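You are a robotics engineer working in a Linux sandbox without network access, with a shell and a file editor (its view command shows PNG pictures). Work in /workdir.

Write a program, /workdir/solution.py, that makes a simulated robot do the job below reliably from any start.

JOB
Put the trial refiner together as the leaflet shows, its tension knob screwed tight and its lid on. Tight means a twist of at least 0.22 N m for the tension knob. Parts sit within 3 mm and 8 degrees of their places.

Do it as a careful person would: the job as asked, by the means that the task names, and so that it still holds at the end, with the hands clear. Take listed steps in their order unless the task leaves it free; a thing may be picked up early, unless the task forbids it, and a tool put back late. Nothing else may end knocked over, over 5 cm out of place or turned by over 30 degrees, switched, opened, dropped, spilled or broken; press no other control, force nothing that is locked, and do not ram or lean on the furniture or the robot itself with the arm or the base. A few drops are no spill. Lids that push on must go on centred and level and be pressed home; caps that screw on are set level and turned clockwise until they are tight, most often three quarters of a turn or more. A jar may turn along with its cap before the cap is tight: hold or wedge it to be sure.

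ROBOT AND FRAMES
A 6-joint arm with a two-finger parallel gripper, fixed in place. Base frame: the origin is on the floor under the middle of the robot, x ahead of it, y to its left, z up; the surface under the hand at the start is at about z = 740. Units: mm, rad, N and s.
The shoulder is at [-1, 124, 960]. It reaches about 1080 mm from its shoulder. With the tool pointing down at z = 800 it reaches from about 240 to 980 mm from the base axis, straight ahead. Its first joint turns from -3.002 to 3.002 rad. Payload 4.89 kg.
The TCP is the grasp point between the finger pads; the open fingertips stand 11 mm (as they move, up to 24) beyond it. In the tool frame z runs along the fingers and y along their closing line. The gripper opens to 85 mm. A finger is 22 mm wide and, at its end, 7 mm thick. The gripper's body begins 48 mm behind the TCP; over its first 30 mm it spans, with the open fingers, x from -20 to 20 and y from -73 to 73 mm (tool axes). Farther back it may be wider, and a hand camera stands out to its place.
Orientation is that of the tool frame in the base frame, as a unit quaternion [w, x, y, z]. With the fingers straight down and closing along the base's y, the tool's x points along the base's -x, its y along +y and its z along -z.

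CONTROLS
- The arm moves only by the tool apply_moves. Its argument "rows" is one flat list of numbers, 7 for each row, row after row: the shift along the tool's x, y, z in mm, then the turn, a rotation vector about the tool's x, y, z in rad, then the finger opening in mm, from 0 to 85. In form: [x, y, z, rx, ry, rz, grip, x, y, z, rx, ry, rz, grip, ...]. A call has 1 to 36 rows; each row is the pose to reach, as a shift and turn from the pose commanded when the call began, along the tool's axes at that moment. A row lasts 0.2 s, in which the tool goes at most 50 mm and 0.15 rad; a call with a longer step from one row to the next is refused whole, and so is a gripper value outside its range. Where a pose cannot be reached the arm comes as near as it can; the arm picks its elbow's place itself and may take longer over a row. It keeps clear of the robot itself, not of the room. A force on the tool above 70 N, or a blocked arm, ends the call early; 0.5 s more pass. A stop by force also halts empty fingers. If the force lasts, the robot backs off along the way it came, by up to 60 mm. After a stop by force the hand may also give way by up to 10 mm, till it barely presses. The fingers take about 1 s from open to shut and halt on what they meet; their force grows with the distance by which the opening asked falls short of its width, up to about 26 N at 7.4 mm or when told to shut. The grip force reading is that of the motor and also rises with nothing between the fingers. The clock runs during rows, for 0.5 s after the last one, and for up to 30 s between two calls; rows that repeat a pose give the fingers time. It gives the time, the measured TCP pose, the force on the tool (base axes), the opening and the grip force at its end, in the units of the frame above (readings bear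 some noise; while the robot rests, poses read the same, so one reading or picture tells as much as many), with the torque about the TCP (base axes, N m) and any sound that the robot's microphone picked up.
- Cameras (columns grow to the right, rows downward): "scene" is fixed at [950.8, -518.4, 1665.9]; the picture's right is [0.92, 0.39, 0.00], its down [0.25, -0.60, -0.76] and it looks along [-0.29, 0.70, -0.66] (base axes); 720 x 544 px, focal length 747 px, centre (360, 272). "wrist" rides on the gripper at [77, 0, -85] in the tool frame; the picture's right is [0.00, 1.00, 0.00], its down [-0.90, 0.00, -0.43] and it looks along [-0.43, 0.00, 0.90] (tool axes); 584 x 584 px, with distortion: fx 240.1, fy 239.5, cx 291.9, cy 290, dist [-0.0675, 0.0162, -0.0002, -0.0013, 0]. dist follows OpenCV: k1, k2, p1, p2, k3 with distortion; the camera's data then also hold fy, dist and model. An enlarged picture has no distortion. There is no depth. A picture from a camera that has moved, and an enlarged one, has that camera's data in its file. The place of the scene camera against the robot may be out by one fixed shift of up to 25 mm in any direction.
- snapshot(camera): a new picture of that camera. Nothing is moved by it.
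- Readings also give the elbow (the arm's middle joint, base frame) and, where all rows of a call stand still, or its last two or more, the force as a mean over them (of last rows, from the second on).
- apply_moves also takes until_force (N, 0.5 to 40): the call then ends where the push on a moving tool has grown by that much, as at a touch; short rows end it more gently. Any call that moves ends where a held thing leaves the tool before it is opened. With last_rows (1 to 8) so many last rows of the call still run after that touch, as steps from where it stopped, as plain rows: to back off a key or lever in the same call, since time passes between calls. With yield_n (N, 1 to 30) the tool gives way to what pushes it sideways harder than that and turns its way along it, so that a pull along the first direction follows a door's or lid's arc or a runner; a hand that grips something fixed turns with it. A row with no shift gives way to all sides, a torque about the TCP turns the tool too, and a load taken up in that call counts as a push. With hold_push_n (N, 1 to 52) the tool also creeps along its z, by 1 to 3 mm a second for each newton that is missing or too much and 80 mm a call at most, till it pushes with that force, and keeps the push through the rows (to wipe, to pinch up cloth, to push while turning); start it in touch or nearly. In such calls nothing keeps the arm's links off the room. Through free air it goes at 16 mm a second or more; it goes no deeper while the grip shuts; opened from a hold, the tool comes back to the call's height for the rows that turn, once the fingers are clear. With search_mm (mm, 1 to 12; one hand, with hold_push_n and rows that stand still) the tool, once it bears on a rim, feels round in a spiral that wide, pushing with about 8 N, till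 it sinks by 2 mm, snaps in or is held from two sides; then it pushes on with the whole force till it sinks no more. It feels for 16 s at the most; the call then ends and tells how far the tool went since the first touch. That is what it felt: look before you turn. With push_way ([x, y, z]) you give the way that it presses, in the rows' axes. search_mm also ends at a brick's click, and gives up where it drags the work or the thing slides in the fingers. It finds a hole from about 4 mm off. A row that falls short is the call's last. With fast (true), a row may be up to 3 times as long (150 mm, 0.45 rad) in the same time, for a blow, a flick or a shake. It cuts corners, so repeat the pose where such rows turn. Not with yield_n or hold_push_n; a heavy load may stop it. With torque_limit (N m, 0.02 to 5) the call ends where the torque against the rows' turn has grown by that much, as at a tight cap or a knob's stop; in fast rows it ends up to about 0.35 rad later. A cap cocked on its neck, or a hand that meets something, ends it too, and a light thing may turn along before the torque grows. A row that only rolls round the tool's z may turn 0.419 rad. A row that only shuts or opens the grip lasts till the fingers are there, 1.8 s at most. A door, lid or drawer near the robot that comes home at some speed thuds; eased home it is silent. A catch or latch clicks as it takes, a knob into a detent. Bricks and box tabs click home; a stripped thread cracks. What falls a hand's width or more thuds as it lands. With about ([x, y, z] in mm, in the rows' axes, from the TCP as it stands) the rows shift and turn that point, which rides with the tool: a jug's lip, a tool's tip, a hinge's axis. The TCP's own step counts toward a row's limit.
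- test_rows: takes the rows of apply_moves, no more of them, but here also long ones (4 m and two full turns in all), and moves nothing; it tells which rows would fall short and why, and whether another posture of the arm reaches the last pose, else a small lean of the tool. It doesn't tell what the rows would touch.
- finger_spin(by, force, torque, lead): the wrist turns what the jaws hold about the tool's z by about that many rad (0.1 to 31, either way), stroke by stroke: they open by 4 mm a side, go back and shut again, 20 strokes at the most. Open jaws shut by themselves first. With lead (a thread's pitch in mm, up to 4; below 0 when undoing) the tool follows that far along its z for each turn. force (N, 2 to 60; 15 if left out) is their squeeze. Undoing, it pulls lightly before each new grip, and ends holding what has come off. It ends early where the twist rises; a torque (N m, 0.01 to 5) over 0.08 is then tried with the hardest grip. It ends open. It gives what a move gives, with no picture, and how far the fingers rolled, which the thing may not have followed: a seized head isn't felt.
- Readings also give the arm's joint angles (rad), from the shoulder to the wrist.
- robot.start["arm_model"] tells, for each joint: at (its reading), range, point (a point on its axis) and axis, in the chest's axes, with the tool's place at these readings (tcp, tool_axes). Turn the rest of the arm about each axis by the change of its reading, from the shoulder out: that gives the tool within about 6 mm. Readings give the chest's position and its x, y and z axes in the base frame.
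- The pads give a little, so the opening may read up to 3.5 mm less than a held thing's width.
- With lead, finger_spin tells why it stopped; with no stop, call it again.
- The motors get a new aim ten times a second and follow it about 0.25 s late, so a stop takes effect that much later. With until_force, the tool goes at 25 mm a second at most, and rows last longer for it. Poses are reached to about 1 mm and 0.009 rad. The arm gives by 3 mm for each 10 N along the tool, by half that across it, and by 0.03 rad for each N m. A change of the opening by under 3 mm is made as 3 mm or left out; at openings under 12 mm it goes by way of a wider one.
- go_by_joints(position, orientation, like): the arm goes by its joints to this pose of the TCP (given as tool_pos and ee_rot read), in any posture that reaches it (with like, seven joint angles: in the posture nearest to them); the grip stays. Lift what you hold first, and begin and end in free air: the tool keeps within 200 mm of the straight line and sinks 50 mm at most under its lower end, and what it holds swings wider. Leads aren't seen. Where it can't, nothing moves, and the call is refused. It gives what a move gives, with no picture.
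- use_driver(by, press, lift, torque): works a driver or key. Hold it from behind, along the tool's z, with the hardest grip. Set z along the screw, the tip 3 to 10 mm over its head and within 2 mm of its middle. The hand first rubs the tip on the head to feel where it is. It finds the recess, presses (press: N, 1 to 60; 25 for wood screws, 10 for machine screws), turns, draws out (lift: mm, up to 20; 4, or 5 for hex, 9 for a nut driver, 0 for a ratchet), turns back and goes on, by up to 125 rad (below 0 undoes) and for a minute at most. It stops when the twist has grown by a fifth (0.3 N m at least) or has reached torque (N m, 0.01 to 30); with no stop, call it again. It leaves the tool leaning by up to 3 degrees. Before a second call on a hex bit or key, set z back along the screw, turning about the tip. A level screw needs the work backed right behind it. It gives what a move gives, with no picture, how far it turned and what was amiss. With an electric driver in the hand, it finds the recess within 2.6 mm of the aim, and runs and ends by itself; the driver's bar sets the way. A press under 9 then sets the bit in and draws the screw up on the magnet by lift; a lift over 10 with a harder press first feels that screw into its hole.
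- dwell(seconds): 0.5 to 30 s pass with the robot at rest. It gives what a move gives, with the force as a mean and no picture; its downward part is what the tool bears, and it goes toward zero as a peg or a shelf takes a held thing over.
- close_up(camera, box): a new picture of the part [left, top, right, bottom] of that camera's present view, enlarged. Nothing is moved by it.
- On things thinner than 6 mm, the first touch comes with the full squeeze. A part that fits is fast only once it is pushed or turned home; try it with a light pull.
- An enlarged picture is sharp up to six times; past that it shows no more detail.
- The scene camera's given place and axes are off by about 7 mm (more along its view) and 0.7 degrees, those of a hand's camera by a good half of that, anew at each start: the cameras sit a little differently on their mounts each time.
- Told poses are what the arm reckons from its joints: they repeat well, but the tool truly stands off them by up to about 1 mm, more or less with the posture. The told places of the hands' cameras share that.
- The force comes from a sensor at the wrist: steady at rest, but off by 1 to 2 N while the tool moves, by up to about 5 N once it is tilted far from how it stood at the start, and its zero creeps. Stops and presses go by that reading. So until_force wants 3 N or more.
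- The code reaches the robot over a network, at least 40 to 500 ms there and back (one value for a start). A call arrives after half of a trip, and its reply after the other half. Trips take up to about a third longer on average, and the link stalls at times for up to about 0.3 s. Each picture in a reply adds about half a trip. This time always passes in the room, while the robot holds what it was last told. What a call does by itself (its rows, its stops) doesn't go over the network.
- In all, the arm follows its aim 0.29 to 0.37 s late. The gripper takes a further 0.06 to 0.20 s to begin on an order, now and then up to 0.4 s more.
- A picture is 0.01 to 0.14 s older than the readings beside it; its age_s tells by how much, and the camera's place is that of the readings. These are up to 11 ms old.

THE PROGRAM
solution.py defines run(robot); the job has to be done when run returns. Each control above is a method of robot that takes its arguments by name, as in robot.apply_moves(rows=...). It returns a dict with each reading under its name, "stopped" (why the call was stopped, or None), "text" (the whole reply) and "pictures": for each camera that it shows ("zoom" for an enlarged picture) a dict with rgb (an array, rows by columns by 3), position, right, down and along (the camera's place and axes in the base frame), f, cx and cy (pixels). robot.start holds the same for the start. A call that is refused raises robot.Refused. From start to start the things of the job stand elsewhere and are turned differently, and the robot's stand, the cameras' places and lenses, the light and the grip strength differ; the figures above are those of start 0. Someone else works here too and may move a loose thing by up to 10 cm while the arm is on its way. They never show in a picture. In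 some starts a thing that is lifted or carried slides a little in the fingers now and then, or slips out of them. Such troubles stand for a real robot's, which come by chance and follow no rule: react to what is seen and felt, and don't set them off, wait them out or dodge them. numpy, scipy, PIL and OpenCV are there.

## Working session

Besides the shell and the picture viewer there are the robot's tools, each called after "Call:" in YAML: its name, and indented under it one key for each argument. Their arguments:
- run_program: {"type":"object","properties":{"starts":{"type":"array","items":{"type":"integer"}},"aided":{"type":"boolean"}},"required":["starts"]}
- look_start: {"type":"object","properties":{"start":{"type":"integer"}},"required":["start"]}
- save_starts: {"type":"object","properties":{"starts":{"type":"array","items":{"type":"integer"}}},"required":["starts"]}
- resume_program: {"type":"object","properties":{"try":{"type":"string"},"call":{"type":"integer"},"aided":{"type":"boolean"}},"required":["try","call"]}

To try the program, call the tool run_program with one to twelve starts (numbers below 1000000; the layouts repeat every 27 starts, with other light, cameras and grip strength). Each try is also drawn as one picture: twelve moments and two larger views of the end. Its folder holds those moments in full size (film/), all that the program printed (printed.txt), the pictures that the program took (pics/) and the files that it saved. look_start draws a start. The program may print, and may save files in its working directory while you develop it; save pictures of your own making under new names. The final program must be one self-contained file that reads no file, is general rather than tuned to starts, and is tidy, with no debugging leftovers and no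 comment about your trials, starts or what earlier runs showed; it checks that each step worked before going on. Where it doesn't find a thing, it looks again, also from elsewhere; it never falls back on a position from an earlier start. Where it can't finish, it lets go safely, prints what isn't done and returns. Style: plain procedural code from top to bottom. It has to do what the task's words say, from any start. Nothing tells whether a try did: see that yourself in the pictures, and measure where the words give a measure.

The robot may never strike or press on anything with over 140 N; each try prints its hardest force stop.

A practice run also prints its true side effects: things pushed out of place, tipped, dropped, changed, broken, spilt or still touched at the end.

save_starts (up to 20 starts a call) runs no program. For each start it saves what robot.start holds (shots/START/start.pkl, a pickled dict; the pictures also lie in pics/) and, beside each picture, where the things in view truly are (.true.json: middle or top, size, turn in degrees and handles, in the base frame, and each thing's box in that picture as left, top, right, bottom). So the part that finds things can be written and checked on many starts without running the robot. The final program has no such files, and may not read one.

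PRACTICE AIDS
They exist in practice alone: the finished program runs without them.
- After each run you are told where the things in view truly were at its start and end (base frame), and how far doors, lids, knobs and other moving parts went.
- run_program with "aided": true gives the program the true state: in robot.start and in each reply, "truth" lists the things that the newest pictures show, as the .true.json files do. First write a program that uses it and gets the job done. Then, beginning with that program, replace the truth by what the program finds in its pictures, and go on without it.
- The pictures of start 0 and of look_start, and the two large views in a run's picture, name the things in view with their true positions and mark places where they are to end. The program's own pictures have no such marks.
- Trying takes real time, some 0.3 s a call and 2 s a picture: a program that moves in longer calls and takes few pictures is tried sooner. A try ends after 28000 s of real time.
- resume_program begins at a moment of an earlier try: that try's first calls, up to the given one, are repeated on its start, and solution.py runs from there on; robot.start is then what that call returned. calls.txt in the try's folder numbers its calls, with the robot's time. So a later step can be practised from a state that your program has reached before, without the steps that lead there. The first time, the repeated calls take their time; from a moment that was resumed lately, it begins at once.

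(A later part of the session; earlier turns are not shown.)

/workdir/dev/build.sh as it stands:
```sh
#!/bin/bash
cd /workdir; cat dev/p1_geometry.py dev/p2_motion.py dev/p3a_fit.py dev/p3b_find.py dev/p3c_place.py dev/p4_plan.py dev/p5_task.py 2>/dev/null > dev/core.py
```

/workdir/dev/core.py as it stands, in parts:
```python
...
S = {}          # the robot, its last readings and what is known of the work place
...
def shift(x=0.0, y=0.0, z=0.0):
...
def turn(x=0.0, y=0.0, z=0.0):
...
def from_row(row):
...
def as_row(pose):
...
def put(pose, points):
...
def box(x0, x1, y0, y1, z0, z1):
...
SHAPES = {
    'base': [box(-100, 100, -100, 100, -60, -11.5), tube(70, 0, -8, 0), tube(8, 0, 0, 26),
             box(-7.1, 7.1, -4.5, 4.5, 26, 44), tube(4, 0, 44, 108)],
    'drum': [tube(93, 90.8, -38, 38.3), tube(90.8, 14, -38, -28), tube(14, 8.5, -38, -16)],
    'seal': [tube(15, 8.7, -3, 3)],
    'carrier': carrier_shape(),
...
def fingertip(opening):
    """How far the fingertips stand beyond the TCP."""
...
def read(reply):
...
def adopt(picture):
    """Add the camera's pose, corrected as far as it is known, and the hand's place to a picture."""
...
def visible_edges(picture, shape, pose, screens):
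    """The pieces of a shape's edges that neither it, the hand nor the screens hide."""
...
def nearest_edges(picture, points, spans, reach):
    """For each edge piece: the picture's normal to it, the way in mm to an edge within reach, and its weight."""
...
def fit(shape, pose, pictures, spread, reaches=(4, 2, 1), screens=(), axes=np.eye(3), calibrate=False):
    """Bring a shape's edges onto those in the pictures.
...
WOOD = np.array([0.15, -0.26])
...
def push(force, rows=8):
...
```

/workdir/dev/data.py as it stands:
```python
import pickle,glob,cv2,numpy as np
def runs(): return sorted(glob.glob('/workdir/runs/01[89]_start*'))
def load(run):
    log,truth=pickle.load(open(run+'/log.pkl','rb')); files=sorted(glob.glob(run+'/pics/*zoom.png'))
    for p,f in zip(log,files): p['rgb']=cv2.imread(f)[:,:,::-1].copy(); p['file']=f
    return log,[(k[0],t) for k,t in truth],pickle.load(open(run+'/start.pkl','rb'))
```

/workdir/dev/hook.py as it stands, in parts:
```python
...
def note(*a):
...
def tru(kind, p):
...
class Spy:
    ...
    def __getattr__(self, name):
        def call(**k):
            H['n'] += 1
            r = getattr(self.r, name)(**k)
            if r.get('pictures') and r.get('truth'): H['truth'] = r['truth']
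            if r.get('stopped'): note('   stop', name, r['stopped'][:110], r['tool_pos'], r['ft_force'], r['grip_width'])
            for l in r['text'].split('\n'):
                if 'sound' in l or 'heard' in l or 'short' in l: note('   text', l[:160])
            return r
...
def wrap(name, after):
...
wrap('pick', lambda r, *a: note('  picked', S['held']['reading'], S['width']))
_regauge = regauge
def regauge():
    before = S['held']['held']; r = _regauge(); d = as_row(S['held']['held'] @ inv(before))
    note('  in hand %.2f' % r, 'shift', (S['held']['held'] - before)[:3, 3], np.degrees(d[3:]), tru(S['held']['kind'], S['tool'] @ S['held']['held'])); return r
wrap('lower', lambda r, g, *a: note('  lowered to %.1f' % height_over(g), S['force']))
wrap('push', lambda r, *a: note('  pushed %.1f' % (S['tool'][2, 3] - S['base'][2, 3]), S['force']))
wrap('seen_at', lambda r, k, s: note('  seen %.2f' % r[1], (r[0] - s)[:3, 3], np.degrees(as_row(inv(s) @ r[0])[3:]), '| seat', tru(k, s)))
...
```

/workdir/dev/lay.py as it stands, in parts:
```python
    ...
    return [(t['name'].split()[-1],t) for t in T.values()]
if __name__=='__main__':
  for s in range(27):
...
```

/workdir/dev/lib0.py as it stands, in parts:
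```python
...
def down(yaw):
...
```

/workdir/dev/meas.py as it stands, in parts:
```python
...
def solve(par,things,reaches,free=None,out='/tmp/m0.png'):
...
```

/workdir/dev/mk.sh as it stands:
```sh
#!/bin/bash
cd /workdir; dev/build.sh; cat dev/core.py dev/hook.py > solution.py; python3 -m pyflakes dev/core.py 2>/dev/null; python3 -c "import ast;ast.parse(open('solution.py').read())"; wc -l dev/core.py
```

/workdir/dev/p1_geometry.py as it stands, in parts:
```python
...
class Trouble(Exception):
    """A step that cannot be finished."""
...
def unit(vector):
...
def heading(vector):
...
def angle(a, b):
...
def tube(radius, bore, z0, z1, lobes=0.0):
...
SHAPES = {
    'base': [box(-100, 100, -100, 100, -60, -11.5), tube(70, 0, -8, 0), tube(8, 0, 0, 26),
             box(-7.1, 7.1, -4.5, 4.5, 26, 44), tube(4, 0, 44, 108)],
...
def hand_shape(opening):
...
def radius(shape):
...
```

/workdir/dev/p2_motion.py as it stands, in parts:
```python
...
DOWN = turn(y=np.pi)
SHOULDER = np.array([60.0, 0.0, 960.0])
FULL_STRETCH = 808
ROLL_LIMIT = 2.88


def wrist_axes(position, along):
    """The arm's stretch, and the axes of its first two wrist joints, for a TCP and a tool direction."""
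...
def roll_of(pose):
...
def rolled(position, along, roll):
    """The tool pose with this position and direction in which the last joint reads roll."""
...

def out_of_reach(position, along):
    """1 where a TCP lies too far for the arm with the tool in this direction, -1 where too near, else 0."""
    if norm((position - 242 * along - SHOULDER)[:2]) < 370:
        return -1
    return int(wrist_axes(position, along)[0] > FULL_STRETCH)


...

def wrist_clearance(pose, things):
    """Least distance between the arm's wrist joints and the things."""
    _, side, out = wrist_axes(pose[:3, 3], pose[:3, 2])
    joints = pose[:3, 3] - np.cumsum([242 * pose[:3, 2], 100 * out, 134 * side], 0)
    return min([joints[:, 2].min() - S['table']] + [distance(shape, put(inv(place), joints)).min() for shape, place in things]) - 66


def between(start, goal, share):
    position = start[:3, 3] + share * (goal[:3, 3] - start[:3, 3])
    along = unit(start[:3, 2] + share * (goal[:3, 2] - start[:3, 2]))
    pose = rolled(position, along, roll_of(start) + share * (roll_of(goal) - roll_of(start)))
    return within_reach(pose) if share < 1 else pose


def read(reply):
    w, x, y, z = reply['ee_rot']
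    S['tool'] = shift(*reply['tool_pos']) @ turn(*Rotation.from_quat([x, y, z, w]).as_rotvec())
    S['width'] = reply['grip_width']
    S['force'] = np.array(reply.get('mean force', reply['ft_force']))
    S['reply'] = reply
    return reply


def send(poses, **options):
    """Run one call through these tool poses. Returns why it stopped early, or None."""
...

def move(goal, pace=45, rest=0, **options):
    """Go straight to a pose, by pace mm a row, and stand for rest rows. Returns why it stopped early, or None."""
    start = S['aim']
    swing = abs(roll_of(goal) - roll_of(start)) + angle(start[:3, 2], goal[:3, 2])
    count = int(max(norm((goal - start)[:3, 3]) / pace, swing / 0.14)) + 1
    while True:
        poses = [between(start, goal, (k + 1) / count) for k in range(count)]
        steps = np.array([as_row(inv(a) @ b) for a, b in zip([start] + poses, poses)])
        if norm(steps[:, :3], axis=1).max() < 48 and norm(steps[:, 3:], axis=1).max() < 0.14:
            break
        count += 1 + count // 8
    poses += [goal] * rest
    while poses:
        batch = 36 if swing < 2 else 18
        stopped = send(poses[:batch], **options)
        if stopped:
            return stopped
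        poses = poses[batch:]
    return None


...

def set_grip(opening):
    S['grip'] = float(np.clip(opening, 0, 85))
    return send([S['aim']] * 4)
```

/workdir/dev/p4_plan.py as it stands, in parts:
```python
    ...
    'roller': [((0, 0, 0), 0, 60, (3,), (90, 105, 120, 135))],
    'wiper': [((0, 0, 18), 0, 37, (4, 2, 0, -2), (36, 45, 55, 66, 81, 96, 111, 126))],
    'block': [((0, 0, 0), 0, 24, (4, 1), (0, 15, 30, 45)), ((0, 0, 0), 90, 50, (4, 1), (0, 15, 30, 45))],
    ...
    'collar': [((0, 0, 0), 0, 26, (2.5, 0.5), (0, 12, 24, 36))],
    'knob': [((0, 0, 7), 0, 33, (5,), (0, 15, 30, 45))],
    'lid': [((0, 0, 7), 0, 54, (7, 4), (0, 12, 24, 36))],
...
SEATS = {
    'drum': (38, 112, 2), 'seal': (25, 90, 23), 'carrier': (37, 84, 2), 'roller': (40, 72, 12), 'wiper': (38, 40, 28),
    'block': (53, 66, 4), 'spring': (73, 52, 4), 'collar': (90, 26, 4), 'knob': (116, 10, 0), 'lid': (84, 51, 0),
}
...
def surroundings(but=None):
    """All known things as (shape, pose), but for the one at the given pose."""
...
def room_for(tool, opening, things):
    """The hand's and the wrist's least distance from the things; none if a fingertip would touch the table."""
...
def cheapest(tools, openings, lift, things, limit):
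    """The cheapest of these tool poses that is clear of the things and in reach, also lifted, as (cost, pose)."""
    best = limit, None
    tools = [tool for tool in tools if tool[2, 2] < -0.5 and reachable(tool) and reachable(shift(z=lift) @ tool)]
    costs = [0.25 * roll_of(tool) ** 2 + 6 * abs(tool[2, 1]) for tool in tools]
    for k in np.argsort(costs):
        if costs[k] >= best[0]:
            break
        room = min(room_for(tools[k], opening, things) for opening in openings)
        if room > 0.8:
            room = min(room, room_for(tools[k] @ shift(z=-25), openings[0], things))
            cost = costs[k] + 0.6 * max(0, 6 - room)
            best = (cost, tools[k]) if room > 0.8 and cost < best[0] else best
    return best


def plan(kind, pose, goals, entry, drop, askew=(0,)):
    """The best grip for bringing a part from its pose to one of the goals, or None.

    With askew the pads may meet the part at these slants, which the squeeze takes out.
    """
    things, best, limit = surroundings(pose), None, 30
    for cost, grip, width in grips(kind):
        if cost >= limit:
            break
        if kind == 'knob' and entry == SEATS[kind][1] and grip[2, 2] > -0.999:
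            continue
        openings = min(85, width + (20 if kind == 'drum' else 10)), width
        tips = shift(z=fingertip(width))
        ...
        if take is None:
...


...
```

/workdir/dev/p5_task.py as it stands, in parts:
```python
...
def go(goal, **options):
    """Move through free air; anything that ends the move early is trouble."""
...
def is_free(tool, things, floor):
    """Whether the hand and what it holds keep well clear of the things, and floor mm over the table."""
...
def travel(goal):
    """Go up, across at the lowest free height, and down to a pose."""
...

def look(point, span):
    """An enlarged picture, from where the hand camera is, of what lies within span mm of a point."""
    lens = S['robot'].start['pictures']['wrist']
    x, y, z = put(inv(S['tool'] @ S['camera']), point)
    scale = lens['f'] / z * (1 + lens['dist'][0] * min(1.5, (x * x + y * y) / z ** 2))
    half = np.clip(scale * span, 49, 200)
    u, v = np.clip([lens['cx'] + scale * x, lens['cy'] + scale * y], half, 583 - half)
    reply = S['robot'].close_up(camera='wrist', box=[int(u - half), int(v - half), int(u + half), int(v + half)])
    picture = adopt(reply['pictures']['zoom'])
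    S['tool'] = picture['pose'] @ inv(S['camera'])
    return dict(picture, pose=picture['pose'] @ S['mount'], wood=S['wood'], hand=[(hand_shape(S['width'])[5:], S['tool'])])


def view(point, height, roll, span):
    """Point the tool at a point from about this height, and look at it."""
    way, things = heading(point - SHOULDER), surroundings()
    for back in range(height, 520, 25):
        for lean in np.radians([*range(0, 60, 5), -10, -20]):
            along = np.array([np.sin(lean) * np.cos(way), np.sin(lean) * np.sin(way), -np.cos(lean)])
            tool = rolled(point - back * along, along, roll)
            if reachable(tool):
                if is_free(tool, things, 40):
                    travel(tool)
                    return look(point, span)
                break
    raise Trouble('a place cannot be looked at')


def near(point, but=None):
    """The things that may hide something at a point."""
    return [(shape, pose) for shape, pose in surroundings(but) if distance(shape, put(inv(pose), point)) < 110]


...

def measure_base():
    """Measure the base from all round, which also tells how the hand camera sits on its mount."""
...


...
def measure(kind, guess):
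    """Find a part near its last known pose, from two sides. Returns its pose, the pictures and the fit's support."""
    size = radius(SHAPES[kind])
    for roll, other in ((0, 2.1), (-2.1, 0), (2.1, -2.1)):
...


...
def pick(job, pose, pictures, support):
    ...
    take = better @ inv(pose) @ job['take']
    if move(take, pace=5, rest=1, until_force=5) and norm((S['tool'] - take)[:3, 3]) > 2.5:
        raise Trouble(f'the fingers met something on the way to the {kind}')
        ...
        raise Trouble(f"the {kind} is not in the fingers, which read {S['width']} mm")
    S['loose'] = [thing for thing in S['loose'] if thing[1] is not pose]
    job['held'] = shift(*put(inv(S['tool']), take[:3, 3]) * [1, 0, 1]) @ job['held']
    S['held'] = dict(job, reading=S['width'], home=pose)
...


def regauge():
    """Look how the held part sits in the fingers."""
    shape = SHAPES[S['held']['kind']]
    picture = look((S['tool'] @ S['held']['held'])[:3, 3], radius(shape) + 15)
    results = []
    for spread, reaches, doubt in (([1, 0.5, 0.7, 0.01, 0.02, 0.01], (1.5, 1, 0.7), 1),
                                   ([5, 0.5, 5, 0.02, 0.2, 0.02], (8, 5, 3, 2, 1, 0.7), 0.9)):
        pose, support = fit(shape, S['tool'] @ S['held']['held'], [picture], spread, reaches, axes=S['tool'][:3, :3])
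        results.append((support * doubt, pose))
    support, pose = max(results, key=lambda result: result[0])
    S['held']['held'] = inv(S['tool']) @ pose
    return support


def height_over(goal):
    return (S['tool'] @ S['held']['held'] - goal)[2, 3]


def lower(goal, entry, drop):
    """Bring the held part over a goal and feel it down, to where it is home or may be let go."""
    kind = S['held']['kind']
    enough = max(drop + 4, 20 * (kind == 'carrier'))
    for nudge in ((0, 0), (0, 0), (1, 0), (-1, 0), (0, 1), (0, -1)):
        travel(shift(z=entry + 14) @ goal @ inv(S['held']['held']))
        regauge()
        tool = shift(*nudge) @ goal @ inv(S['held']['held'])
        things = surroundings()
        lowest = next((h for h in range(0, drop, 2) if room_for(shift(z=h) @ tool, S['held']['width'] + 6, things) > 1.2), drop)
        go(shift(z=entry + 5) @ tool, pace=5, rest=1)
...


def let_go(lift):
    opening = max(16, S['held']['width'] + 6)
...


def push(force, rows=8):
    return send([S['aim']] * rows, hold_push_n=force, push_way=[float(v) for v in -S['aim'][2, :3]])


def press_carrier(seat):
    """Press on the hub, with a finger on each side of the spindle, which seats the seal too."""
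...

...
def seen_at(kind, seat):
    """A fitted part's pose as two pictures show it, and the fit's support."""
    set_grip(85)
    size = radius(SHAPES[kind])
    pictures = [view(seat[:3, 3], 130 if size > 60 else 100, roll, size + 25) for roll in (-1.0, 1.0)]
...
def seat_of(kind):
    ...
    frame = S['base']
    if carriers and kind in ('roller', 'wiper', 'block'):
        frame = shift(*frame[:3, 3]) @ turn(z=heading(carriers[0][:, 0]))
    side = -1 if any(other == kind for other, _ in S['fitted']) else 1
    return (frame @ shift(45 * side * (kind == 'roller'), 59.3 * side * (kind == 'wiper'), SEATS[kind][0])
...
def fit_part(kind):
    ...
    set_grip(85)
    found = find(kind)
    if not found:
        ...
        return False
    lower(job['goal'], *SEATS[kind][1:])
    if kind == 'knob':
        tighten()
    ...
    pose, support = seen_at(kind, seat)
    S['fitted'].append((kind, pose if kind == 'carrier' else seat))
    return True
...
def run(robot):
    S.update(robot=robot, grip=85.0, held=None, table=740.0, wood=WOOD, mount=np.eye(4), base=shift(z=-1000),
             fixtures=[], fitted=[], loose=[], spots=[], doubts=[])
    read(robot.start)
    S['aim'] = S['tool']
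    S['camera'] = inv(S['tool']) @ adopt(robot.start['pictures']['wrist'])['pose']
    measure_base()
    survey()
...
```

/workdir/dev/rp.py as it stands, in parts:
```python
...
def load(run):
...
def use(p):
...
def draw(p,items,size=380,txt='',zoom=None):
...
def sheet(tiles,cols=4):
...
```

```bash
cd /workdir; cat > dev/t12.py <<'E'
from rp import *
import scipy.linalg as sl
def bundle(run):
    P=load(run); groups=[]
    last=use(P[-1]); mount=S['mount'].copy(); base=S['base']
    B=[use(p) for p in P[:7]]
    for p in B: p['pose']=p['tool']@S['camera']@mount
    groups.append(['base',base,B])
    for i,p in enumerate(P):
        if p['label']=='pick' and P[i+1:] and P[i+1]['label']=='regauge':
            use(P[i+1]); k,T=S['held']['kind'],S['held']['home']
            if k in('seal','carrier','block','collar','wiper','drum'): groups.append([k,T,[use(q) for q in P[i-2:i+1]]])
    tot=np.zeros(6); sc=np.ones(len(groups))
    for it in range(5):
        A=np.zeros((6,6)); b=np.zeros(6); back=[]
        for gi,(k,T,pics) in enumerate(groups):
            n=7+3*len(pics); Hh=np.zeros((6+n,6+n)); g=np.zeros(6+n)
            for j,p in enumerate(pics):
                pts,sp=visible_edges(p,SHAPES[k],T,()); nn,way,w,pts=nearest_edges(p,put(T,pts*sc[gi]),sp@T[:3,:3].T,1.5)
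                q=put(inv(p['pose']),pts); push=np.c_[nn,-(nn*q[:,:2]).sum(1)/q[:,2]]; wd=push@p['pose'][:3,:3].T
                J=np.zeros((len(q),6+n)); J[:,:6]=np.c_[-push,np.cross(push,q)]; J[:,6:12]=np.c_[wd,np.cross(pts-T[:3,3],wd)]; J[:,12]=(wd*(pts-T[:3,3])).sum(1); J[:,13+3*j:16+3*j]=wd
                w=w/(1+(way/.3)**2); w=w/w.sum()*400/0.3**2/4
                Hh+=J.T*w@J; g+=J.T*w@way
            Hh[6:,6:]+=np.diag(1/np.r_[3,3,3,.02,.02,.05,.02,[.2]*3*len(pics)]**2)
            Ki=inv(Hh[6:,6:]); A+=Hh[:6,:6]-Hh[:6,6:]@Ki@Hh[6:,:6]; b+=g[:6]-Hh[:6,6:]@Ki@g[6:]; back.append((Ki,g[6:],Hh[6:,:6]))
        d=np.linalg.solve(A,b); tot+=d; mount=mount@from_row(d)
        for gi,(Ki,g,C) in enumerate(back):
            e=Ki@(g-C@d); T=groups[gi][1]; groups[gi][1]=shift(*T[:3,3]+e[:3])@turn(*e[3:6])@shift(*-T[:3,3])@T; sc[gi]+=e[6]
            for p in groups[gi][2]: p['pose']=p['pose']@from_row(d)
    print(run,'change',tot[:3],np.degrees(tot[3:]),'sd',np.sqrt(np.diag(inv(A)))[:3],'mount',as_row(mount)[:3],np.degrees(as_row(mount)[3:]))
    print([(g[0],round(g[1][2,3],1),round(s,3)) for g,s in zip(groups,sc)])
    return mount,P
def pads(w,a=11,b=-11,t0=0,t1=37.5,th=7,dy=0):
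    tip=fingertip(w); return [box(b,a,s*(w/2+dy),s*(w/2+th),tip-t1,tip-t0) for s in (-1,1)]
if __name__=='__main__':
  T=[]
  for run in ('020_start1','020_start3'):
    mount,P=bundle(run); n=0
    for p in P:
        if p['label']=='pick' and p['n']<400:
            p=use(p); p['pose']=p['tool']@S['camera']@mount; p['hand']=[]; sh=pads(p['width'])
            F,s=fit(sh,p['tool'],[p],[3,3,3,1e-4,1e-4,1e-4],(3,2,1,1),axes=p['tool'][:3,:3]); print(p['n'],p['width'],(inv(p['tool'])@F)[:3,3],end='; ')
            if p['n'] in (46,105,45,92): T.append(draw(p,[(sh,p['tool'])],size=700,zoom=(put(p['tool'],[0,0,5]),26)))
    print()
  sheet(T,2)
E
cd dev; python3 t12.py
```

```text
020_start1 change [-0.51  0.06  1.82] [ 0.09  0.1  -0.09] sd [0.13 0.15 0.35] mount [-0.41  3.8  15.98] [-0.05  0.18 -0.  ]
[('base', np.float64(809.3), np.float64(0.994)), ('drum', np.float64(778.1), np.float64(0.995)), ('seal', np.float64(744.1), np.float64(0.993)), ('carrier', np.float64(748.8), np.float64(0.997)), ('wiper', np.float64(746.4), np.float64(0.976))]
46 23.7 [-1.15  0.1  -0.31]; 58 23.7 [-1.02  0.17 -0.37]; 82 40.0 [-1.01  0.24 -0.56]; 105 33.5 [-0.75  0.15 -0.7 ]; 133 69.9 [-0.58  0.21 -0.47]; 158 70.5 [-0.9   0.2   0.04]; 182 47.2 [ 2.32  0.19 -0.69]; 
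020_start3 change [-1.08  0.11  1.59] [ 0.04  0.26 -0.35] sd [0.14 0.16 0.37] mount [ 0.13  2.06 -6.45] [ 0.48 -0.04 -0.32]
[('base', np.float64(809.7), np.float64(0.994)), ('drum', np.float64(778.3), np.float64(0.996)), ('seal', np.float64(744.6), np.float64(0.996)), ('carrier', np.float64(749.4), np.float64(0.997)), ('wiper', np.float64(745.8), np.float64(0.989)), ('wiper', np.float64(746.0), np.float64(0.988)), ('block', np.float64(748.1), np.float64(0.991)), ('collar', np.float64(745.5), np.float64(0.992))]
45 23.9 [-0.7   0.8  -0.55]; 69 39.9 [-0.53  0.92 -0.7 ]; 92 33.8 [-0.46  0.86 -0.65]; 121 69.9 [-0.35  0.94 -0.53]; 147 70.3 [-0.27  0.92 -0.52]; 173 47.1 [-0.88  0.91 -1.51]; 199 46.7 [-0.46  0.91 -0.83]; 223 33.4 [-0.21  0.91 -1.17]; 246 27.7 [-1.92  0.9  -1.56]; 257 27.7 [-2.    0.92 -1.4 ]; 307 27.0 [-2.28  0.91 -0.97]; 357 27.0 [-2.11  0.92 -1.24]; 391 36.5 [-0.4   0.91 -1.05]; 
```

View /tmp/m.png

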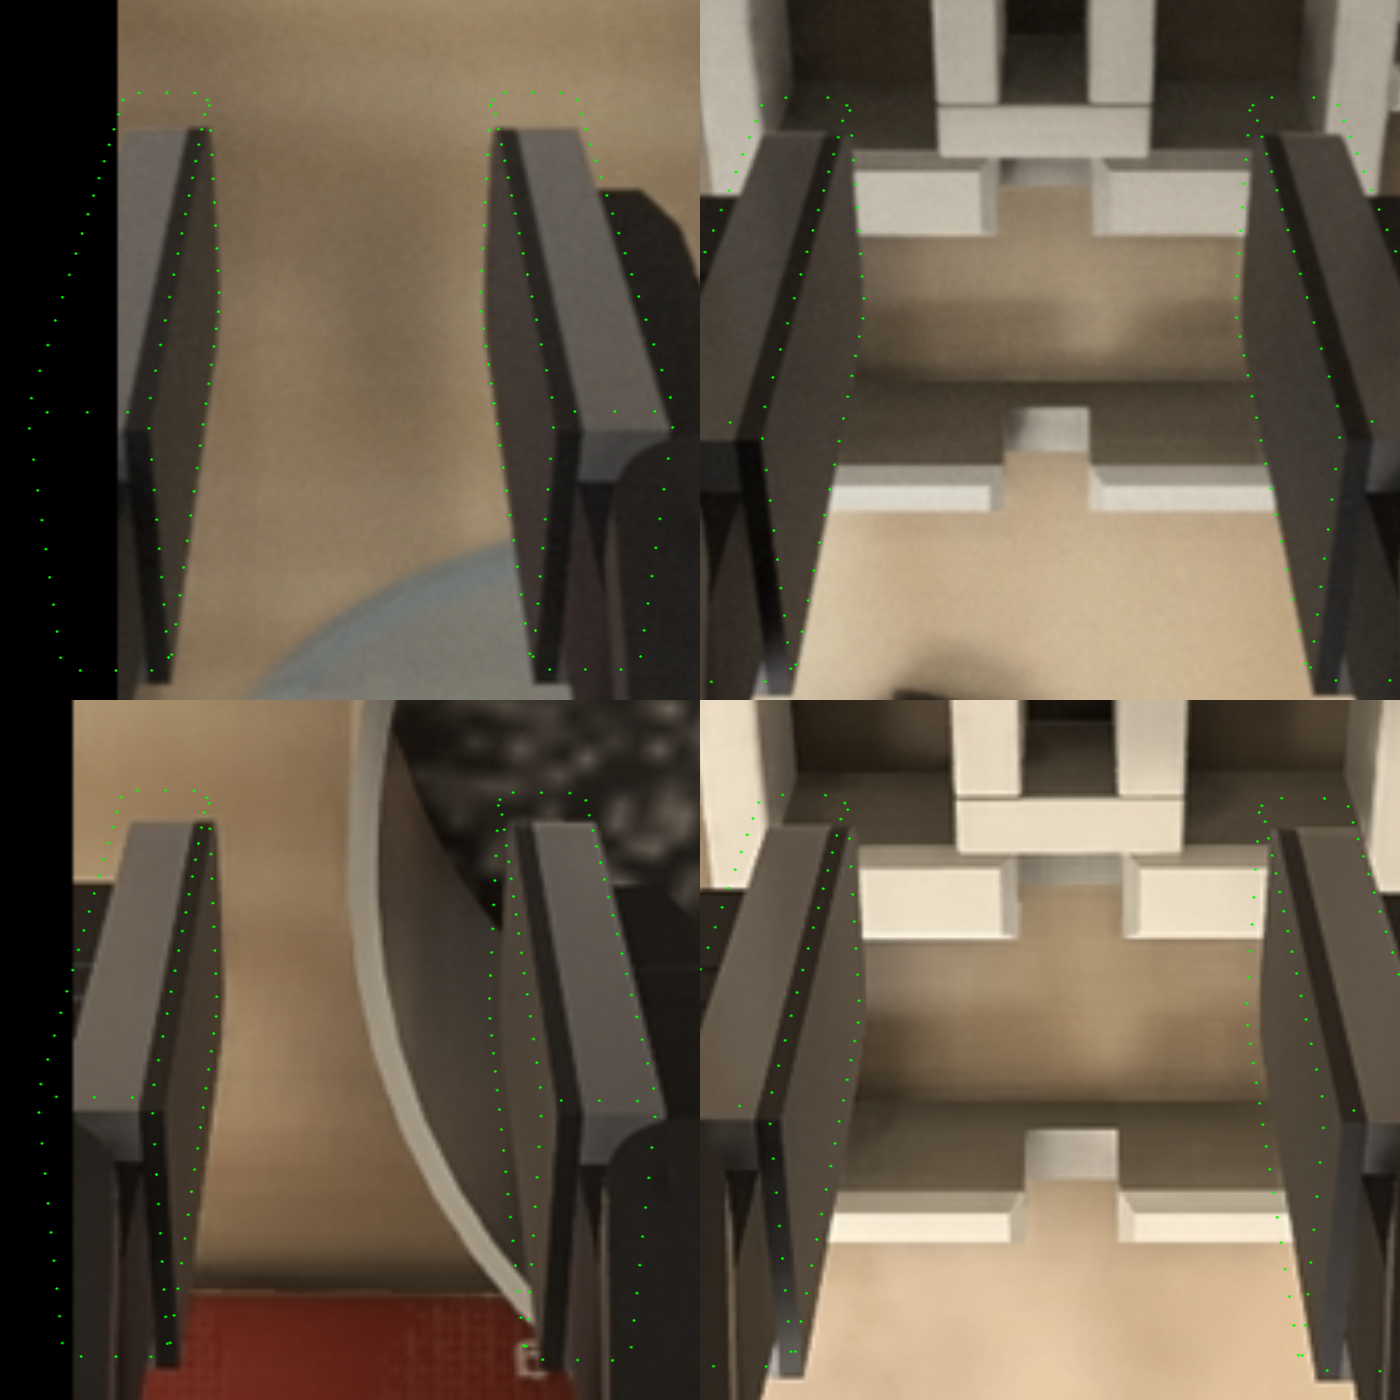

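```bash
cd /workdir/dev; cat > /tmp/a.py <<'E'
import sys; sys.path.insert(0,'/workdir/dev')
from rp import *
for s in range(8):
    st=pickle.load(open(f'/workdir/shots/{s}/start.pkl','rb')); read(st); w=st['pictures']['wrist']
    print(s,(inv(S['tool'])@adopt(w)['pose'])[:3,3],st['tool_pos'],st['ee_rot'],w['position'],w['along'])
import data
log,_,_=data.load(data.runs()[0]); print({k:v for k,v in log[3].items() if k not in('rgb','truth','tool')})
for run in ('020_start1','020_start3'):
    P=load(run); use(P[0]); print(S['camera'][:3,3])
    for p in P[:40:3]:
        use(p); print(p['label'],as_row(inv(S['aim'])@S['tool'])*[1,1,1,57,57,57])
E
python3 /tmp/a.py
```

```text
0 [ 77.73  -0.18 -84.46] [481.2, 354.8, 1098.2] [0.001, -0.001, 1.0, 0.001] [ 403.3  354.3 1182.5] [ 0.43  0.   -0.9 ]
1 [ 76.     0.15 -84.8 ] [471.2, -407.9, 1044.5] [0.0, 0.001, 1.0, 0.0] [ 395.2 -407.6 1129.3] [ 0.43  0.   -0.9 ]
2 [ 77.1   1.1 -84.7] [553.1, -89.8, 1109.5] [0.0, 0.0, 1.0, 0.0] [ 476.   -88.7 1194.2] [ 0.43 -0.   -0.9 ]
3 [ 76.8   1.  -84.6] [500.2, -408.4, 1037.4] [0.0, 0.0, 1.0, 0.0] [ 423.4 -407.4 1122. ] [ 0.43 -0.   -0.9 ]
4 [ 75.9   0.4 -84.5] [460.8, -424.0, 1103.1] [0.0, 0.0, 1.0, 0.0] [ 384.9 -423.6 1187.6] [ 0.43  0.   -0.9 ]
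5 [ 76.2  -0.5 -84.5] [350.9, 362.9, 1081.0] [0.0, 0.0, 1.0, 0.0] [ 274.7  362.4 1165.5] [ 0.43  0.   -0.9 ]
6 [ 77.6   0.3 -84.2] [494.5, 276.6, 1059.1] [0.0, 0.0, 1.0, 0.0] [ 416.9  276.9 1143.3] [ 0.43  0.   -0.9 ]
7 [ 76.2   0.1 -84.3] [556.1, -73.7, 1075.0] [0.0, 0.0, 1.0, 0.0] [ 479.9  -73.6 1159.3] [ 0.43  0.   -0.9 ]
{'position': array([ 405.8,  480.9, 1065. ]), 'right': array([-0.66,  0.75,  0.  ]), 'down': array([0.68, 0.6 , 0.43]), 'along': array([ 0.32,  0.29, -0.9 ]), 'f': 440.1, 'cx': 291.4, 'cy': 367.0, 'age_s': 0.048, 'width': 85.0, 'label': 'base', 'file': '/workdir/runs/018_start32/pics/016_zoom.png'}
[ 76.     0.15 -84.8 ]
sight_base [ 0.48  0.36  0.29  0.1  -0.04 -0.03]
measure_base [ 0.12 -0.25  0.37  0.06  0.16  0.08]
measure_base [ 1.08 -1.1   0.02  0.16  0.12  0.09]
survey [ 0.97  0.06  0.38 -0.04 -0.04  0.12]
survey [ 0.13  0.13  0.53  0.01  0.   -0.14]
measure_board [ 1.32  0.57  0.42 -0.05  0.11  0.16]
pick [ 0.03  0.55  0.66  0.04  0.06 -0.02]
pick [ 0.24 -0.43 -0.14  0.11 -0.17  0.07]
seen_at [ 1.03 -0.06  0.07  0.23 -0.02 -0.02]
pick [-0.41 -0.18  0.69 -0.   -0.07  0.11]
seen_at [ 1.5   0.77  0.09 -0.01  0.1  -0.14]
pick [1.37 0.77 0.44 0.13 0.1  0.08]
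seen_at [ 0.84  0.74  0.65 -0.15  0.14 -0.19]
pick [ 0.56  0.6   0.57 -0.    0.11  0.18]
[ 76.8   1.  -84.6]
sight_base [ 0.73 -0.2  -0.07  0.01 -0.02  0.06]
measure_base [ 0.51 -0.35 -0.3   0.   -0.14 -0.13]
measure_base [-0.92 -0.72  0.01 -0.19 -0.1   0.16]
survey [ 0.7  -0.17 -0.06  0.02  0.1   0.02]
survey [-0.05 -0.12 -0.11  0.06 -0.04 -0.13]
measure_board [ 1.08 -1.08  0.13 -0.01 -0.1   0.2 ]
pick [ 0.16 -0.47 -0.73  0.07 -0.    0.12]
seen_at [ 0.8  -1.43 -0.34 -0.16 -0.12  0.04]
pick [ 0.45 -0.1  -0.62  0.07  0.03  0.18]
seen_at [ 0.06 -0.97  0.2  -0.18 -0.2   0.09]
pick [ 0.74 -1.4   0.12 -0.05 -0.01  0.16]
seen_at [ 0.32 -0.63 -0.15  0.1  -0.03  0.22]
pick [ 0.67 -1.32 -0.05 -0.03 -0.01  0.13]
seen_at [ 0.84 -0.99 -0.49  0.11 -0.14  0.14]
```

```bash
cd /workdir
cat > dev/e16.py <<'E'
np.set_printoptions(precision=2,suppress=True,linewidth=190)
def run(robot):
    S['robot']=robot; read(robot.start); rng=np.random.default_rng(0)
    C=adopt(robot.start['pictures']['wrist'])['pose']; N=shift(77,0,-84.6)@turn(y=-np.arcsin(0.43))@turn(z=np.pi/2)
    print(as_row(inv(N)@inv(S['tool'])@C)); A=C@inv(N); out=open('log.txt','w'); T0=A.copy(); R=[]
    def mv(goal,pace,tag,rest=2):
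        nonlocal A
        n=int(max(norm((goal-A)[:3,3])/pace,abs(roll_of(goal)-roll_of(A))/.13))+1
        rows=[float(v) for k in list(range(1,n+1))+[n]*rest for v in [*as_row(inv(A)@between(A,goal,k/n)),85]]
        r=robot.apply_moves(rows=rows); d=unit((goal-A)[:3,3]); A=goal; read(r)
        q=robot.close_up(camera='wrist',box=[250,250,300,300]); T=adopt(q['pictures']['zoom'])['pose']@inv(N)
        R.append(as_row(inv(S['tool'])@T@N)[:3])
        print(tag,'dir',d,'cam-cmd',(T-A)[:3,3],np.degrees(as_row(inv(A)@T)[3:]),'read-cam',(S['tool']-T)[:3,3],q.get('tool_pos')==r['tool_pos'],file=out)
    for i in range(5):
        G=shift(*rng.uniform(-90,90,2),0)@T0@turn(z=rng.uniform(-1,1)); mv(G,35,'far ')
        mv(shift(*rng.uniform(-.7,.7,2),-9)@A,5,'down',1); mv(shift(z=-20)@A,2.5,'down',0); mv(shift(.5,0,0)@A,5,'tiny')
    print(np.mean(R,0),np.std(R,0),list(q))
E
cat dev/p1_geometry.py dev/p2_motion.py dev/p3a_fit.py dev/e16.py > solution.py
```

```text
(no output)
```

Call:
run_program:
  starts: [3]
  aided: true

```text
start 3: the program crashed; ended at 43 s after 40 calls; force stops 0; side effects: none; picture: runs/022_start3/film.png
truly, at the start (base frame, mm): trial refiner base middle [672.0, -372.0, 829.0], turned -135.0 degrees; refiner drum middle [558.0, -172.0, 778.0], turned -144.0 degrees; spindle seal middle [732.0, -110.0, 743.0], turned -92.0 degrees; stone carrier middle [289.0, -402.0, 749.0], turned -149.0 degrees; granite roller middle [514.0, -539.0, 778.0], turned 51.0 degrees; drum wiper middle [152.0, -673.0, 746.0], turned 139.0 degrees; granite roller middle [477.0, -747.0, 770.0], turned 180.0 degrees; drum wiper middle [479.0, -424.0, 746.0], turned -110.0 degrees; pressure block middle [191.0, -548.0, 747.0],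 turned -84.0 degrees; tension spring middle [656.0, -45.0, 753.0], turned 92.0 degrees; spring collar middle [241.0, -642.0, 744.0], turned -58.0 degrees; drum lid middle [923.0, -276.0, 754.0], turned 59.0 degrees; tension knob middle [811.0, 51.0, 755.0], turned -65.0 degrees; draining board middle [403.0, -601.0, 752.0], turned -135.0 degrees; leaflet middle [774.0, -619.0, 873.0], turned -139.0 degrees
truly, at the end (base frame, mm): trial refiner base middle [672.0, -372.0, 829.0], turned -135.0 degrees; refiner drum middle [558.0, -172.0, 778.0], turned -144.0 degrees; spindle seal middle [732.0, -110.0, 743.0], turned -92.0 degrees; stone carrier middle [289.0, -402.0, 749.0], turned -149.0 degrees; granite roller middle [514.0, -539.0, 778.0], turned 51.0 degrees; drum wiper middle [152.0, -673.0, 746.0], turned 139.0 degrees; granite roller middle [477.0, -747.0, 770.0], turned 180.0 degrees; drum wiper middle [479.0, -424.0, 746.0], turned -110.0 degrees; pressure block middle [191.0, -548.0, 747.0], turned -84.0 degrees; spring collar middle [241.0, -642.0, 744.0], turned -58.0 degrees; drum lid middle [923.0, -276.0, 754.0], turned 59.0 degrees; tension knob middle [811.0, 51.0, 755.0], turned -65.0 degrees; draining board middle [403.0, -601.0, 752.0], turned -135.0 degrees; leaflet middle [774.0, -619.0, 873.0], turned -139.0 degrees
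[ 1.    0.18  0.09  0.   -0.   -0.  ]
Traceback (most recent call last):
  File "solution.py", line 422, in run
    print(np.mean(R,0),np.std(R,0),list(q))
                                        ^
NameError: name 'q' is not defined
```

```bash
cd /workdir; cat runs/022_start3/log.txt
```

```text
far  dir [ 0.51 -0.86  0.  ] cam-cmd [0.25 0.13 0.32] [-0.29  0.01  0.02] read-cam [-0.16 -0.7   0.12] False
down dir [-0.07  0.05 -1.  ] cam-cmd [-0.78  0.28 -0.49] [-0.31  0.02  0.04] read-cam [ 0.04 -0.89  0.34] False
down dir [ 0.  0. -1.] cam-cmd [-0.37  0.19  0.01] [-0.3   0.01  0.03] read-cam [ 0.03 -0.69 -0.16] False
tiny dir [1. 0. 0.] cam-cmd [ 0.24  0.5  -0.08] [-0.29  0.01  0.02] read-cam [-0.08 -0.8   0.32] False
far  dir [0.6  0.72 0.35] cam-cmd [-0.49  0.15  0.33] [ 0.1   0.1  -0.11] read-cam [-0.07 -0.65  0.21] False
down dir [ 0.01  0.07 -1.  ] cam-cmd [ 0.15 -0.22  0.41] [ 0.09  0.11 -0.12] read-cam [-0.17 -0.58 -0.07] False
down dir [ 0.  0. -1.] cam-cmd [ 0.26 -0.33  0.42] [ 0.1   0.11 -0.13] read-cam [ 0.02 -0.48 -0.08] False
tiny dir [1. 0. 0.] cam-cmd [-0.24 -0.23  0.52] [ 0.1   0.11 -0.13] read-cam [-0.08 -0.58  0.02] False
far  dir [-0.16 -0.95  0.25] cam-cmd [ 0.07 -0.21  0.01] [ 0.02  0.13 -0.26] read-cam [ 0.01 -0.68  0.03] False
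down dir [-0.07  0.04 -1.  ] cam-cmd [-0.28 -0.82  0.11] [ 0.01  0.13 -0.24] read-cam [ 0.02 -0.79  0.03] False
down dir [ 0.  0. -1.] cam-cmd [-0.4  -0.44  0.21] [ 0.02  0.14 -0.25] read-cam [ 0.13 -0.47 -0.16] False
tiny dir [1. 0. 0.] cam-cmd [ 0.16 -0.01  0.34] [-0.01  0.12 -0.25] read-cam [ 0.08 -0.6   0.01] False
far  dir [-0.59  0.79  0.15] cam-cmd [0.3  0.26 0.1 ] [ 0.15 -0.14 -0.11] read-cam [-0.09 -0.74  0.04] False
down dir [-0.03 -0.01 -1.  ] cam-cmd [-0.31  0.26  0.2 ] [ 0.15 -0.14 -0.1 ] read-cam [-0.29 -0.82  0.04] False
down dir [ 0.  0. -1.] cam-cmd [-0.2  -0.24 -0.09] [ 0.16 -0.14 -0.11] read-cam [-0.1  -0.63  0.14] False
tiny dir [1. 0. 0.] cam-cmd [-0.7  -0.15  0.01] [ 0.16 -0.14 -0.11] read-cam [-0.1  -0.72  0.14] False
far  dir [-0.19 -0.96  0.21] cam-cmd [-0.32 -0.47 -0.49] [-0.24 -0.12  0.16] read-cam [-0.15 -0.81  0.24] False
down dir [ 0.02  0.02 -1.  ] cam-cmd [-0.6  -0.01  0.42] [-0.23 -0.13  0.13] read-cam [-0.07 -1.03 -0.08] False
down dir [ 0.  0. -1.] cam-cmd [-0.61 -0.28 -0.11] [-0.24 -0.11  0.12] read-cam [ 0.24 -0.55  0.35] False
tiny dir [1. 0. 0.] cam-cmd [ 0.18 -0.71  0.12] [-0.23 -0.12  0.13] read-cam [-0.15 -0.63  0.02] False
```

```bash
cd /workdir/dev
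python3 - <<'E'
import sys; sys.path.insert(0,'/workdir/dev')
from rp import *
A=[]
for f in glob.glob('/workdir/shots/*/start.pkl'):
    st=pickle.load(open(f,'rb')); read(st); M=inv(S['tool'])@adopt(st['pictures']['wrist'])['pose']; A.append(np.r_[M[:3,3],as_row(M@turn(z=-np.pi/2))[3:]])
np.set_printoptions(precision=4); print(np.mean(A,0),np.std(A,0))
E
python3 - <<'E'
import re
def sub(f,a,b,n=1):
    s=open(f).read(); assert a in s,(f,a); open(f,'w').write(s.replace(a,b))
def cut(f,start,end,new):
    s=open(f).read(); i=s.index(start); j=s.index(end,i) if end else len(s); open(f,'w').write(s[:i]+new+s[j:])
sub('p1_geometry.py',"box(-100, 100, -100, 100, -60, -11.5), tube(70, 0, -8, 0)","box(-99.4, 99.4, -99.4, 99.4, -59.6, -11.4), tube(69.6, 0, -8, 0)")
f='p2_motion.py'
sub(f,"ROLL_LIMIT = 2.88\n","ROLL_LIMIT = 2.88\nSWING_LIMIT = -1.86\nCAMERA = shift(77, 0, -84.6) @ turn(y=-0.4448) @ turn(z=np.pi / 2)\n")
cut(f,'def out_of_reach','def wrist_clearance','''def way_into_reach(position, along):
    """The direction in which a TCP has to move for the arm to reach it; zero if it does already."""
    stretch, side, _ = wrist_axes(position, along)
    wrist = (position - 242 * along - SHOULDER) * [1, 1, 0]
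    if np.arctan2(-side[0], side[1]) < SWING_LIMIT:
        return side
    return unit(wrist) * (1 if norm(wrist) < 370 else -1 if stretch > FULL_STRETCH else 0)


def reachable(pose):
    side = wrist_axes(pose[:3, 3], pose[:3, 2])[1]
    return (not way_into_reach(pose[:3, 3], pose[:3, 2]).any()
            and abs(side @ pose[:3, 2]) < 0.87 and abs(roll_of(pose)) < ROLL_LIMIT)


def within_reach(pose):
    """The pose, shifted level until the arm reaches it."""
    position, along = pose[:3, 3], pose[:3, 2]
    for _ in range(200):
        way = way_into_reach(position, along)
        if not way.any():
            break
        position = position + 3 * way
    return rolled(position, along, roll_of(pose))


''')
sub(f,"S['tool'] = shift(*reply['tool_pos']) @","S['tool'] = shift(*S['offset'] + reply['tool_pos']) @")
sub(f,"    S['force'] = np.array(reply.get('mean force', reply['ft_force']))\n    S['reply'] = reply\n","    S['reply'] = reply\n")
cut(f,'def move(','def set_grip','''def path(start, goal, pace):
    """The poses of the rows that lead straight from start to goal, at most pace mm apart."""
    swing = abs(roll_of(goal) - roll_of(start)) + angle(start[:3, 2], goal[:3, 2])
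    count = int(max(norm((goal - start)[:3, 3]) / pace, swing / 0.14)) + 1
    while count < 400:
        poses = [between(start, goal, (k + 1) / count) for k in range(count)]
        steps = np.array([as_row(inv(a) @ b) for a, b in zip([start] + poses, poses)])
        if norm(steps[:, :3], axis=1).max() < 48 and norm(steps[:, 3:], axis=1).max() < 0.14:
            return poses, 36 if swing < 2 else 18
        count += 1 + count // 8
    raise Trouble('the arm has no way to a pose')


def move(goal, pace=45, rest=0, **options):
    """Go straight to a pose and stand there for rest rows. Returns why it stopped early, or None."""
    for _ in range(8):
        poses, most = path(S['aim'], goal, pace)
        stopped = send(poses + [goal] * rest if len(poses) + rest <= most else poses[:most], **options)
        if stopped or len(poses) + rest <= most:
            return stopped
    return 'the arm does not get there'


''')
sub(f,"""def between(start, goal, share):
    position""","""def between(start, goal, share):
    if share == 1:
        return goal
    position""")
sub(f,"""    pose = rolled(position, along, roll_of(start) + share * (roll_of(goal) - roll_of(start)))
    return within_reach(pose) if share < 1 else pose
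""","""    pose = rolled(position, along, roll_of(start) + share * (roll_of(goal) - roll_of(start)))
    return within_reach(pose) if norm((goal - start)[:2, 3]) > 20 else pose
""")
f='p4_plan.py'
sub(f,"((0, 0, 18), 0, 37","((0, 0, 20), 0, 37")
sub(f,"'wiper': (38, 40, 28)","'wiper': (38, 40, 26)")
sub(f,"'knob': [((0, 0, 7), 0, 33,","'knob': [((0, 0, 7), 90, 33,")
sub(f,"openings = min(85, width + (20 if kind == 'drum' else 10)), width","openings = width + {'drum': 20, 'knob': 15}.get(kind, 10), width")
sub(f,"""    costs = [0.25 * roll_of(tool) ** 2 + 6 * abs(tool[2, 1]) for tool in tools]
""","""    costs = [0.25 * roll_of(tool) ** 2 + 6 * abs(tool[2, 1])
             + 2 * sum(norm(as_row(inv(failed) @ tool) / [20, 20, 20, 0.4, 0.4, 0.4]) < 1 for failed in S['failed'])
             for tool in tools]
""")
sub(f,"if tool[2, 2] < -0.5 and reachable(tool) and reachable(shift(z=lift) @ tool)]","if tool[2, 2] < -0.5\n             and all(reachable(pose) for pose in (tool, shift(z=lift) @ tool, tool @ shift(z=-40)))]")
f='p5_task.py'
cut(f,'def look(','def near(','''def look(point, span):
    """An enlarged picture, from where the hand camera is, of what lies within span mm of a point."""
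    lens = S['robot'].start['pictures']['wrist']
    x, y, z = put(inv(S['tool'] @ CAMERA), point)
    scale = lens['f'] / z * (1 + lens['dist'][0] * min(1.5, (x * x + y * y) / z ** 2))
    half = np.clip(scale * span, 49, 200)
    u, v = np.clip([lens['cx'] + scale * x, lens['cy'] + scale * y], half, 583 - half)
    reply = S['robot'].close_up(camera='wrist', box=[int(u - half), int(v - half), int(u + half), int(v + half)])
    picture = adopt(reply['pictures']['zoom'])
    tool = picture['pose'] @ inv(CAMERA)
    S['offset'] = S['offset'] + 0.3 * (tool - S['tool'])[:3, 3]
    S['tool'] = tool
    return dict(picture, pose=picture['pose'] @ S['mount'], wood=S['wood'], hand=[(hand_shape(S['width'])[5:], tool)])


def view(point, height, roll, span):
    """Point the open hand at a point, from about this far and as steeply as the arm can, and look at it."""
    things = surroundings()
    for back in range(height, 520, 25):
        along = DOWN[:3, 2]
        for _ in range(60):
            along = unit(along - 0.03 * way_into_reach(point - back * along, along))
        tool = within_reach(rolled(point - back * along, along, roll))
        if is_free(tool, things, 40):
            travel(tool)
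            if S['grip'] < 85:
                set_grip(85)
            return look(point, span)
    raise Trouble('a place cannot be looked at')


''')
sub(f,"""    if move(take, pace=5, rest=1, until_force=5) and""","""    S['failed'].append(take)
    if move(take, pace=5, rest=1, until_force=5) and""")
sub(f,"""    S['loose'] = [thing for thing in S['loose'] if thing[1] is not pose]
    job['held']""","""    S['failed'].pop()
    S['loose'] = [thing for thing in S['loose'] if thing[1] is not pose]
    job['held']""")
cut(f,'def regauge','def height_over','''def regauge():
    """Look whether the held part has slid in the fingers, and note where it is if so."""
    shape, pose = SHAPES[S['held']['kind']], S['tool'] @ S['held']['held']
    picture = look(pose[:3, 3], radius(shape) + 15)
    pose, axes = S['tool'] @ S['held']['held'], S['tool'][:3, :3]
    firm = fit(shape, pose, [picture], [0.7, 0.5, 0.7, 0.01, 0.02, 0.01], (1.5, 1, 0.7), axes=axes)
    slid = fit(shape, pose, [picture], [2, 0.3, 5, 0.02, 0.2, 0.02], (8, 5, 3, 2, 1, 0.7), axes=axes)
    if slid[1] > firm[1] + 0.15:
        S['held']['held'] = inv(S['tool']) @ slid[0]
    elif S['held']['kind'] == 'drum':
        S['held']['held'] = inv(S['tool']) @ firm[0]
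    return firm, slid


def follow_carrier(goal):
    """The goal, turned along with the carrier, which has some play on the spindle."""
    k = [kind for kind, _ in S['fitted']].index('carrier')
    carrier = S['fitted'][k][1]
    screens = near(goal[:3, 3], carrier) + [(SHAPES[S['held']['kind']], S['tool'] @ S['held']['held'])]
    seen, support = fit(SHAPES['carrier'], carrier, [look(goal[:3, 3], 85)], [0.4, 0.4, 0.3, 0.02, 0.01, 0.05],
                        (3, 2, 1, 0.7), screens, carrier[:3, :3])
    if support < 0.4:
        return goal
    S['fitted'][k] = 'carrier', shift(*seen[:2, 3], carrier[2, 3]) @ turn(z=heading(seen[:, 0]))
    return S['fitted'][k][1] @ inv(carrier) @ goal


''')
cut(f,'def lower(','def let_go','''def lower(goal, entry, drop, seating=False):
    """Bring the held part over a goal and feel it down, to where it is home or may be let go."""
    kind = S['held']['kind']
    enough = drop + 5
    for _ in range(3):
        travel(shift(z=entry + 14) @ goal @ inv(S['held']['held']))
        regauge()
        if seating and kind in ('roller', 'wiper', 'block'):
            goal = follow_carrier(goal)
        tool, things = goal @ inv(S['held']['held']), surroundings()
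        lowest = next((h for h in range(0, drop, 2) if room_for(shift(z=h) @ tool, S['held']['width'] + 6, things) > 1.2), drop)
        go(shift(z=entry + 5) @ tool, pace=5, rest=1)
        move(shift(z=lowest if lowest > 4 else -2) @ tool, pace=2.5, until_force=4)
        for _ in range(3 if seating and kind not in ('roller', 'wiper') else 0):
            if height_over(goal) > enough:
                push(6, search_mm=3)
        if height_over(goal) < enough:
            return goal
        go(shift(z=entry + 14 - height_over(goal)) @ S['aim'], pace=8)
    raise Trouble(f'the {kind} does not go down into its place')


''')
cut(f,'def push(','def press_carrier','''def push(force, rows=8, **options):
    """Press straight down."""
    return send([S['aim']] * rows, hold_push_n=force, push_way=[float(v) for v in -S['aim'][2, :3]], **options)


''')
sub(f,"""    set_grip(85)
    size = radius""","""    size = radius""")
sub(f,"""    set_grip(85)
    found = find""","""    found = find""")
sub(f,"    lower(job['goal'], *SEATS[kind][1:])\n","    seat = lower(job['goal'], *SEATS[kind][1:], seating=True)\n")
sub(f,"""    if carriers and kind in ('roller', 'wiper', 'block'):
        frame = shift(*frame[:3, 3]) @ turn(z=heading(carriers[0][:, 0]))
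""","""    if kind in ('roller', 'wiper', 'block'):
        frame = carriers[0] @ shift(z=-SEATS['carrier'][0])
""")
sub(f,"    S['fitted'].append((kind, pose if kind == 'carrier' else seat))","    S['fitted'].append((kind, seat))")
cut(f,"    S.update(robot","    measure_base()","""    S.update(robot=robot, grip=85.0, held=None, table=740.0, wood=WOOD, mount=np.eye(4), base=shift(z=-1000),
             fixtures=[], fitted=[], loose=[], spots=[], doubts=[], failed=[])
    S['aim'] = adopt(robot.start['pictures']['wrist'])['pose'] @ inv(CAMERA)
    S['offset'] = S['aim'][:3, 3] - robot.start['tool_pos']
    read(robot.start)
""")
f='hook.py'
cut(f,"_regauge = regauge","wrap('lower'","""_regauge = regauge
def regauge():
    before = S['held']['held']; r = _regauge(); D = [inv(S['tool']) @ x[0] for x in r]
    note('  in hand', *['%.2f %s %.0f' % (x[1], (d - before)[:3, 3], np.degrees(as_row(d @ inv(before))[4])) for x, d in zip(r, D)], tru(S['held']['kind'], S['tool'] @ S['held']['held'])); return r
wrap('follow_carrier', lambda r, g: note('  follow', (r - g)[:2, 3], tru('carrier', [p for k, p in S['fitted'] if k == 'carrier'][0])))
""")
sub(f,"wrap('lower', lambda r, g, *a: note('  lowered to %.1f' % height_over(g), S['force']))","wrap('lower', lambda r, g, *a, **k: note('  lowered to %.1f' % height_over(g)))")
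sub(f,"wrap('push', lambda r, *a: note('  pushed %.1f' % (S['tool'][2, 3] - S['base'][2, 3]), S['force']))","wrap('push', lambda r, *a, **k: note('  pushed %.1f' % (S['tool'][2, 3] - S['base'][2, 3]), k, S['reply']['ft_force']))")
sub(f,"r['stopped'][:110]","r['stopped'].split('; the comm')[0].replace('the force on the tool changed by as much as was asked', 'guard')[:150]")
sub(f,"if 'sound' in l or 'heard' in l or 'short' in l:","if 'sound' in l or 'heard' in l or 'short' in l or 'search' in l or 'felt' in l:")
E
./mk.sh
```

```text
[ 76.91     0.0269 -84.4903  -0.0001  -0.4449  -0.0001] [0.5549 0.5511 0.1849 0.0009 0.0011 0.0011]
1160 dev/core.py
```

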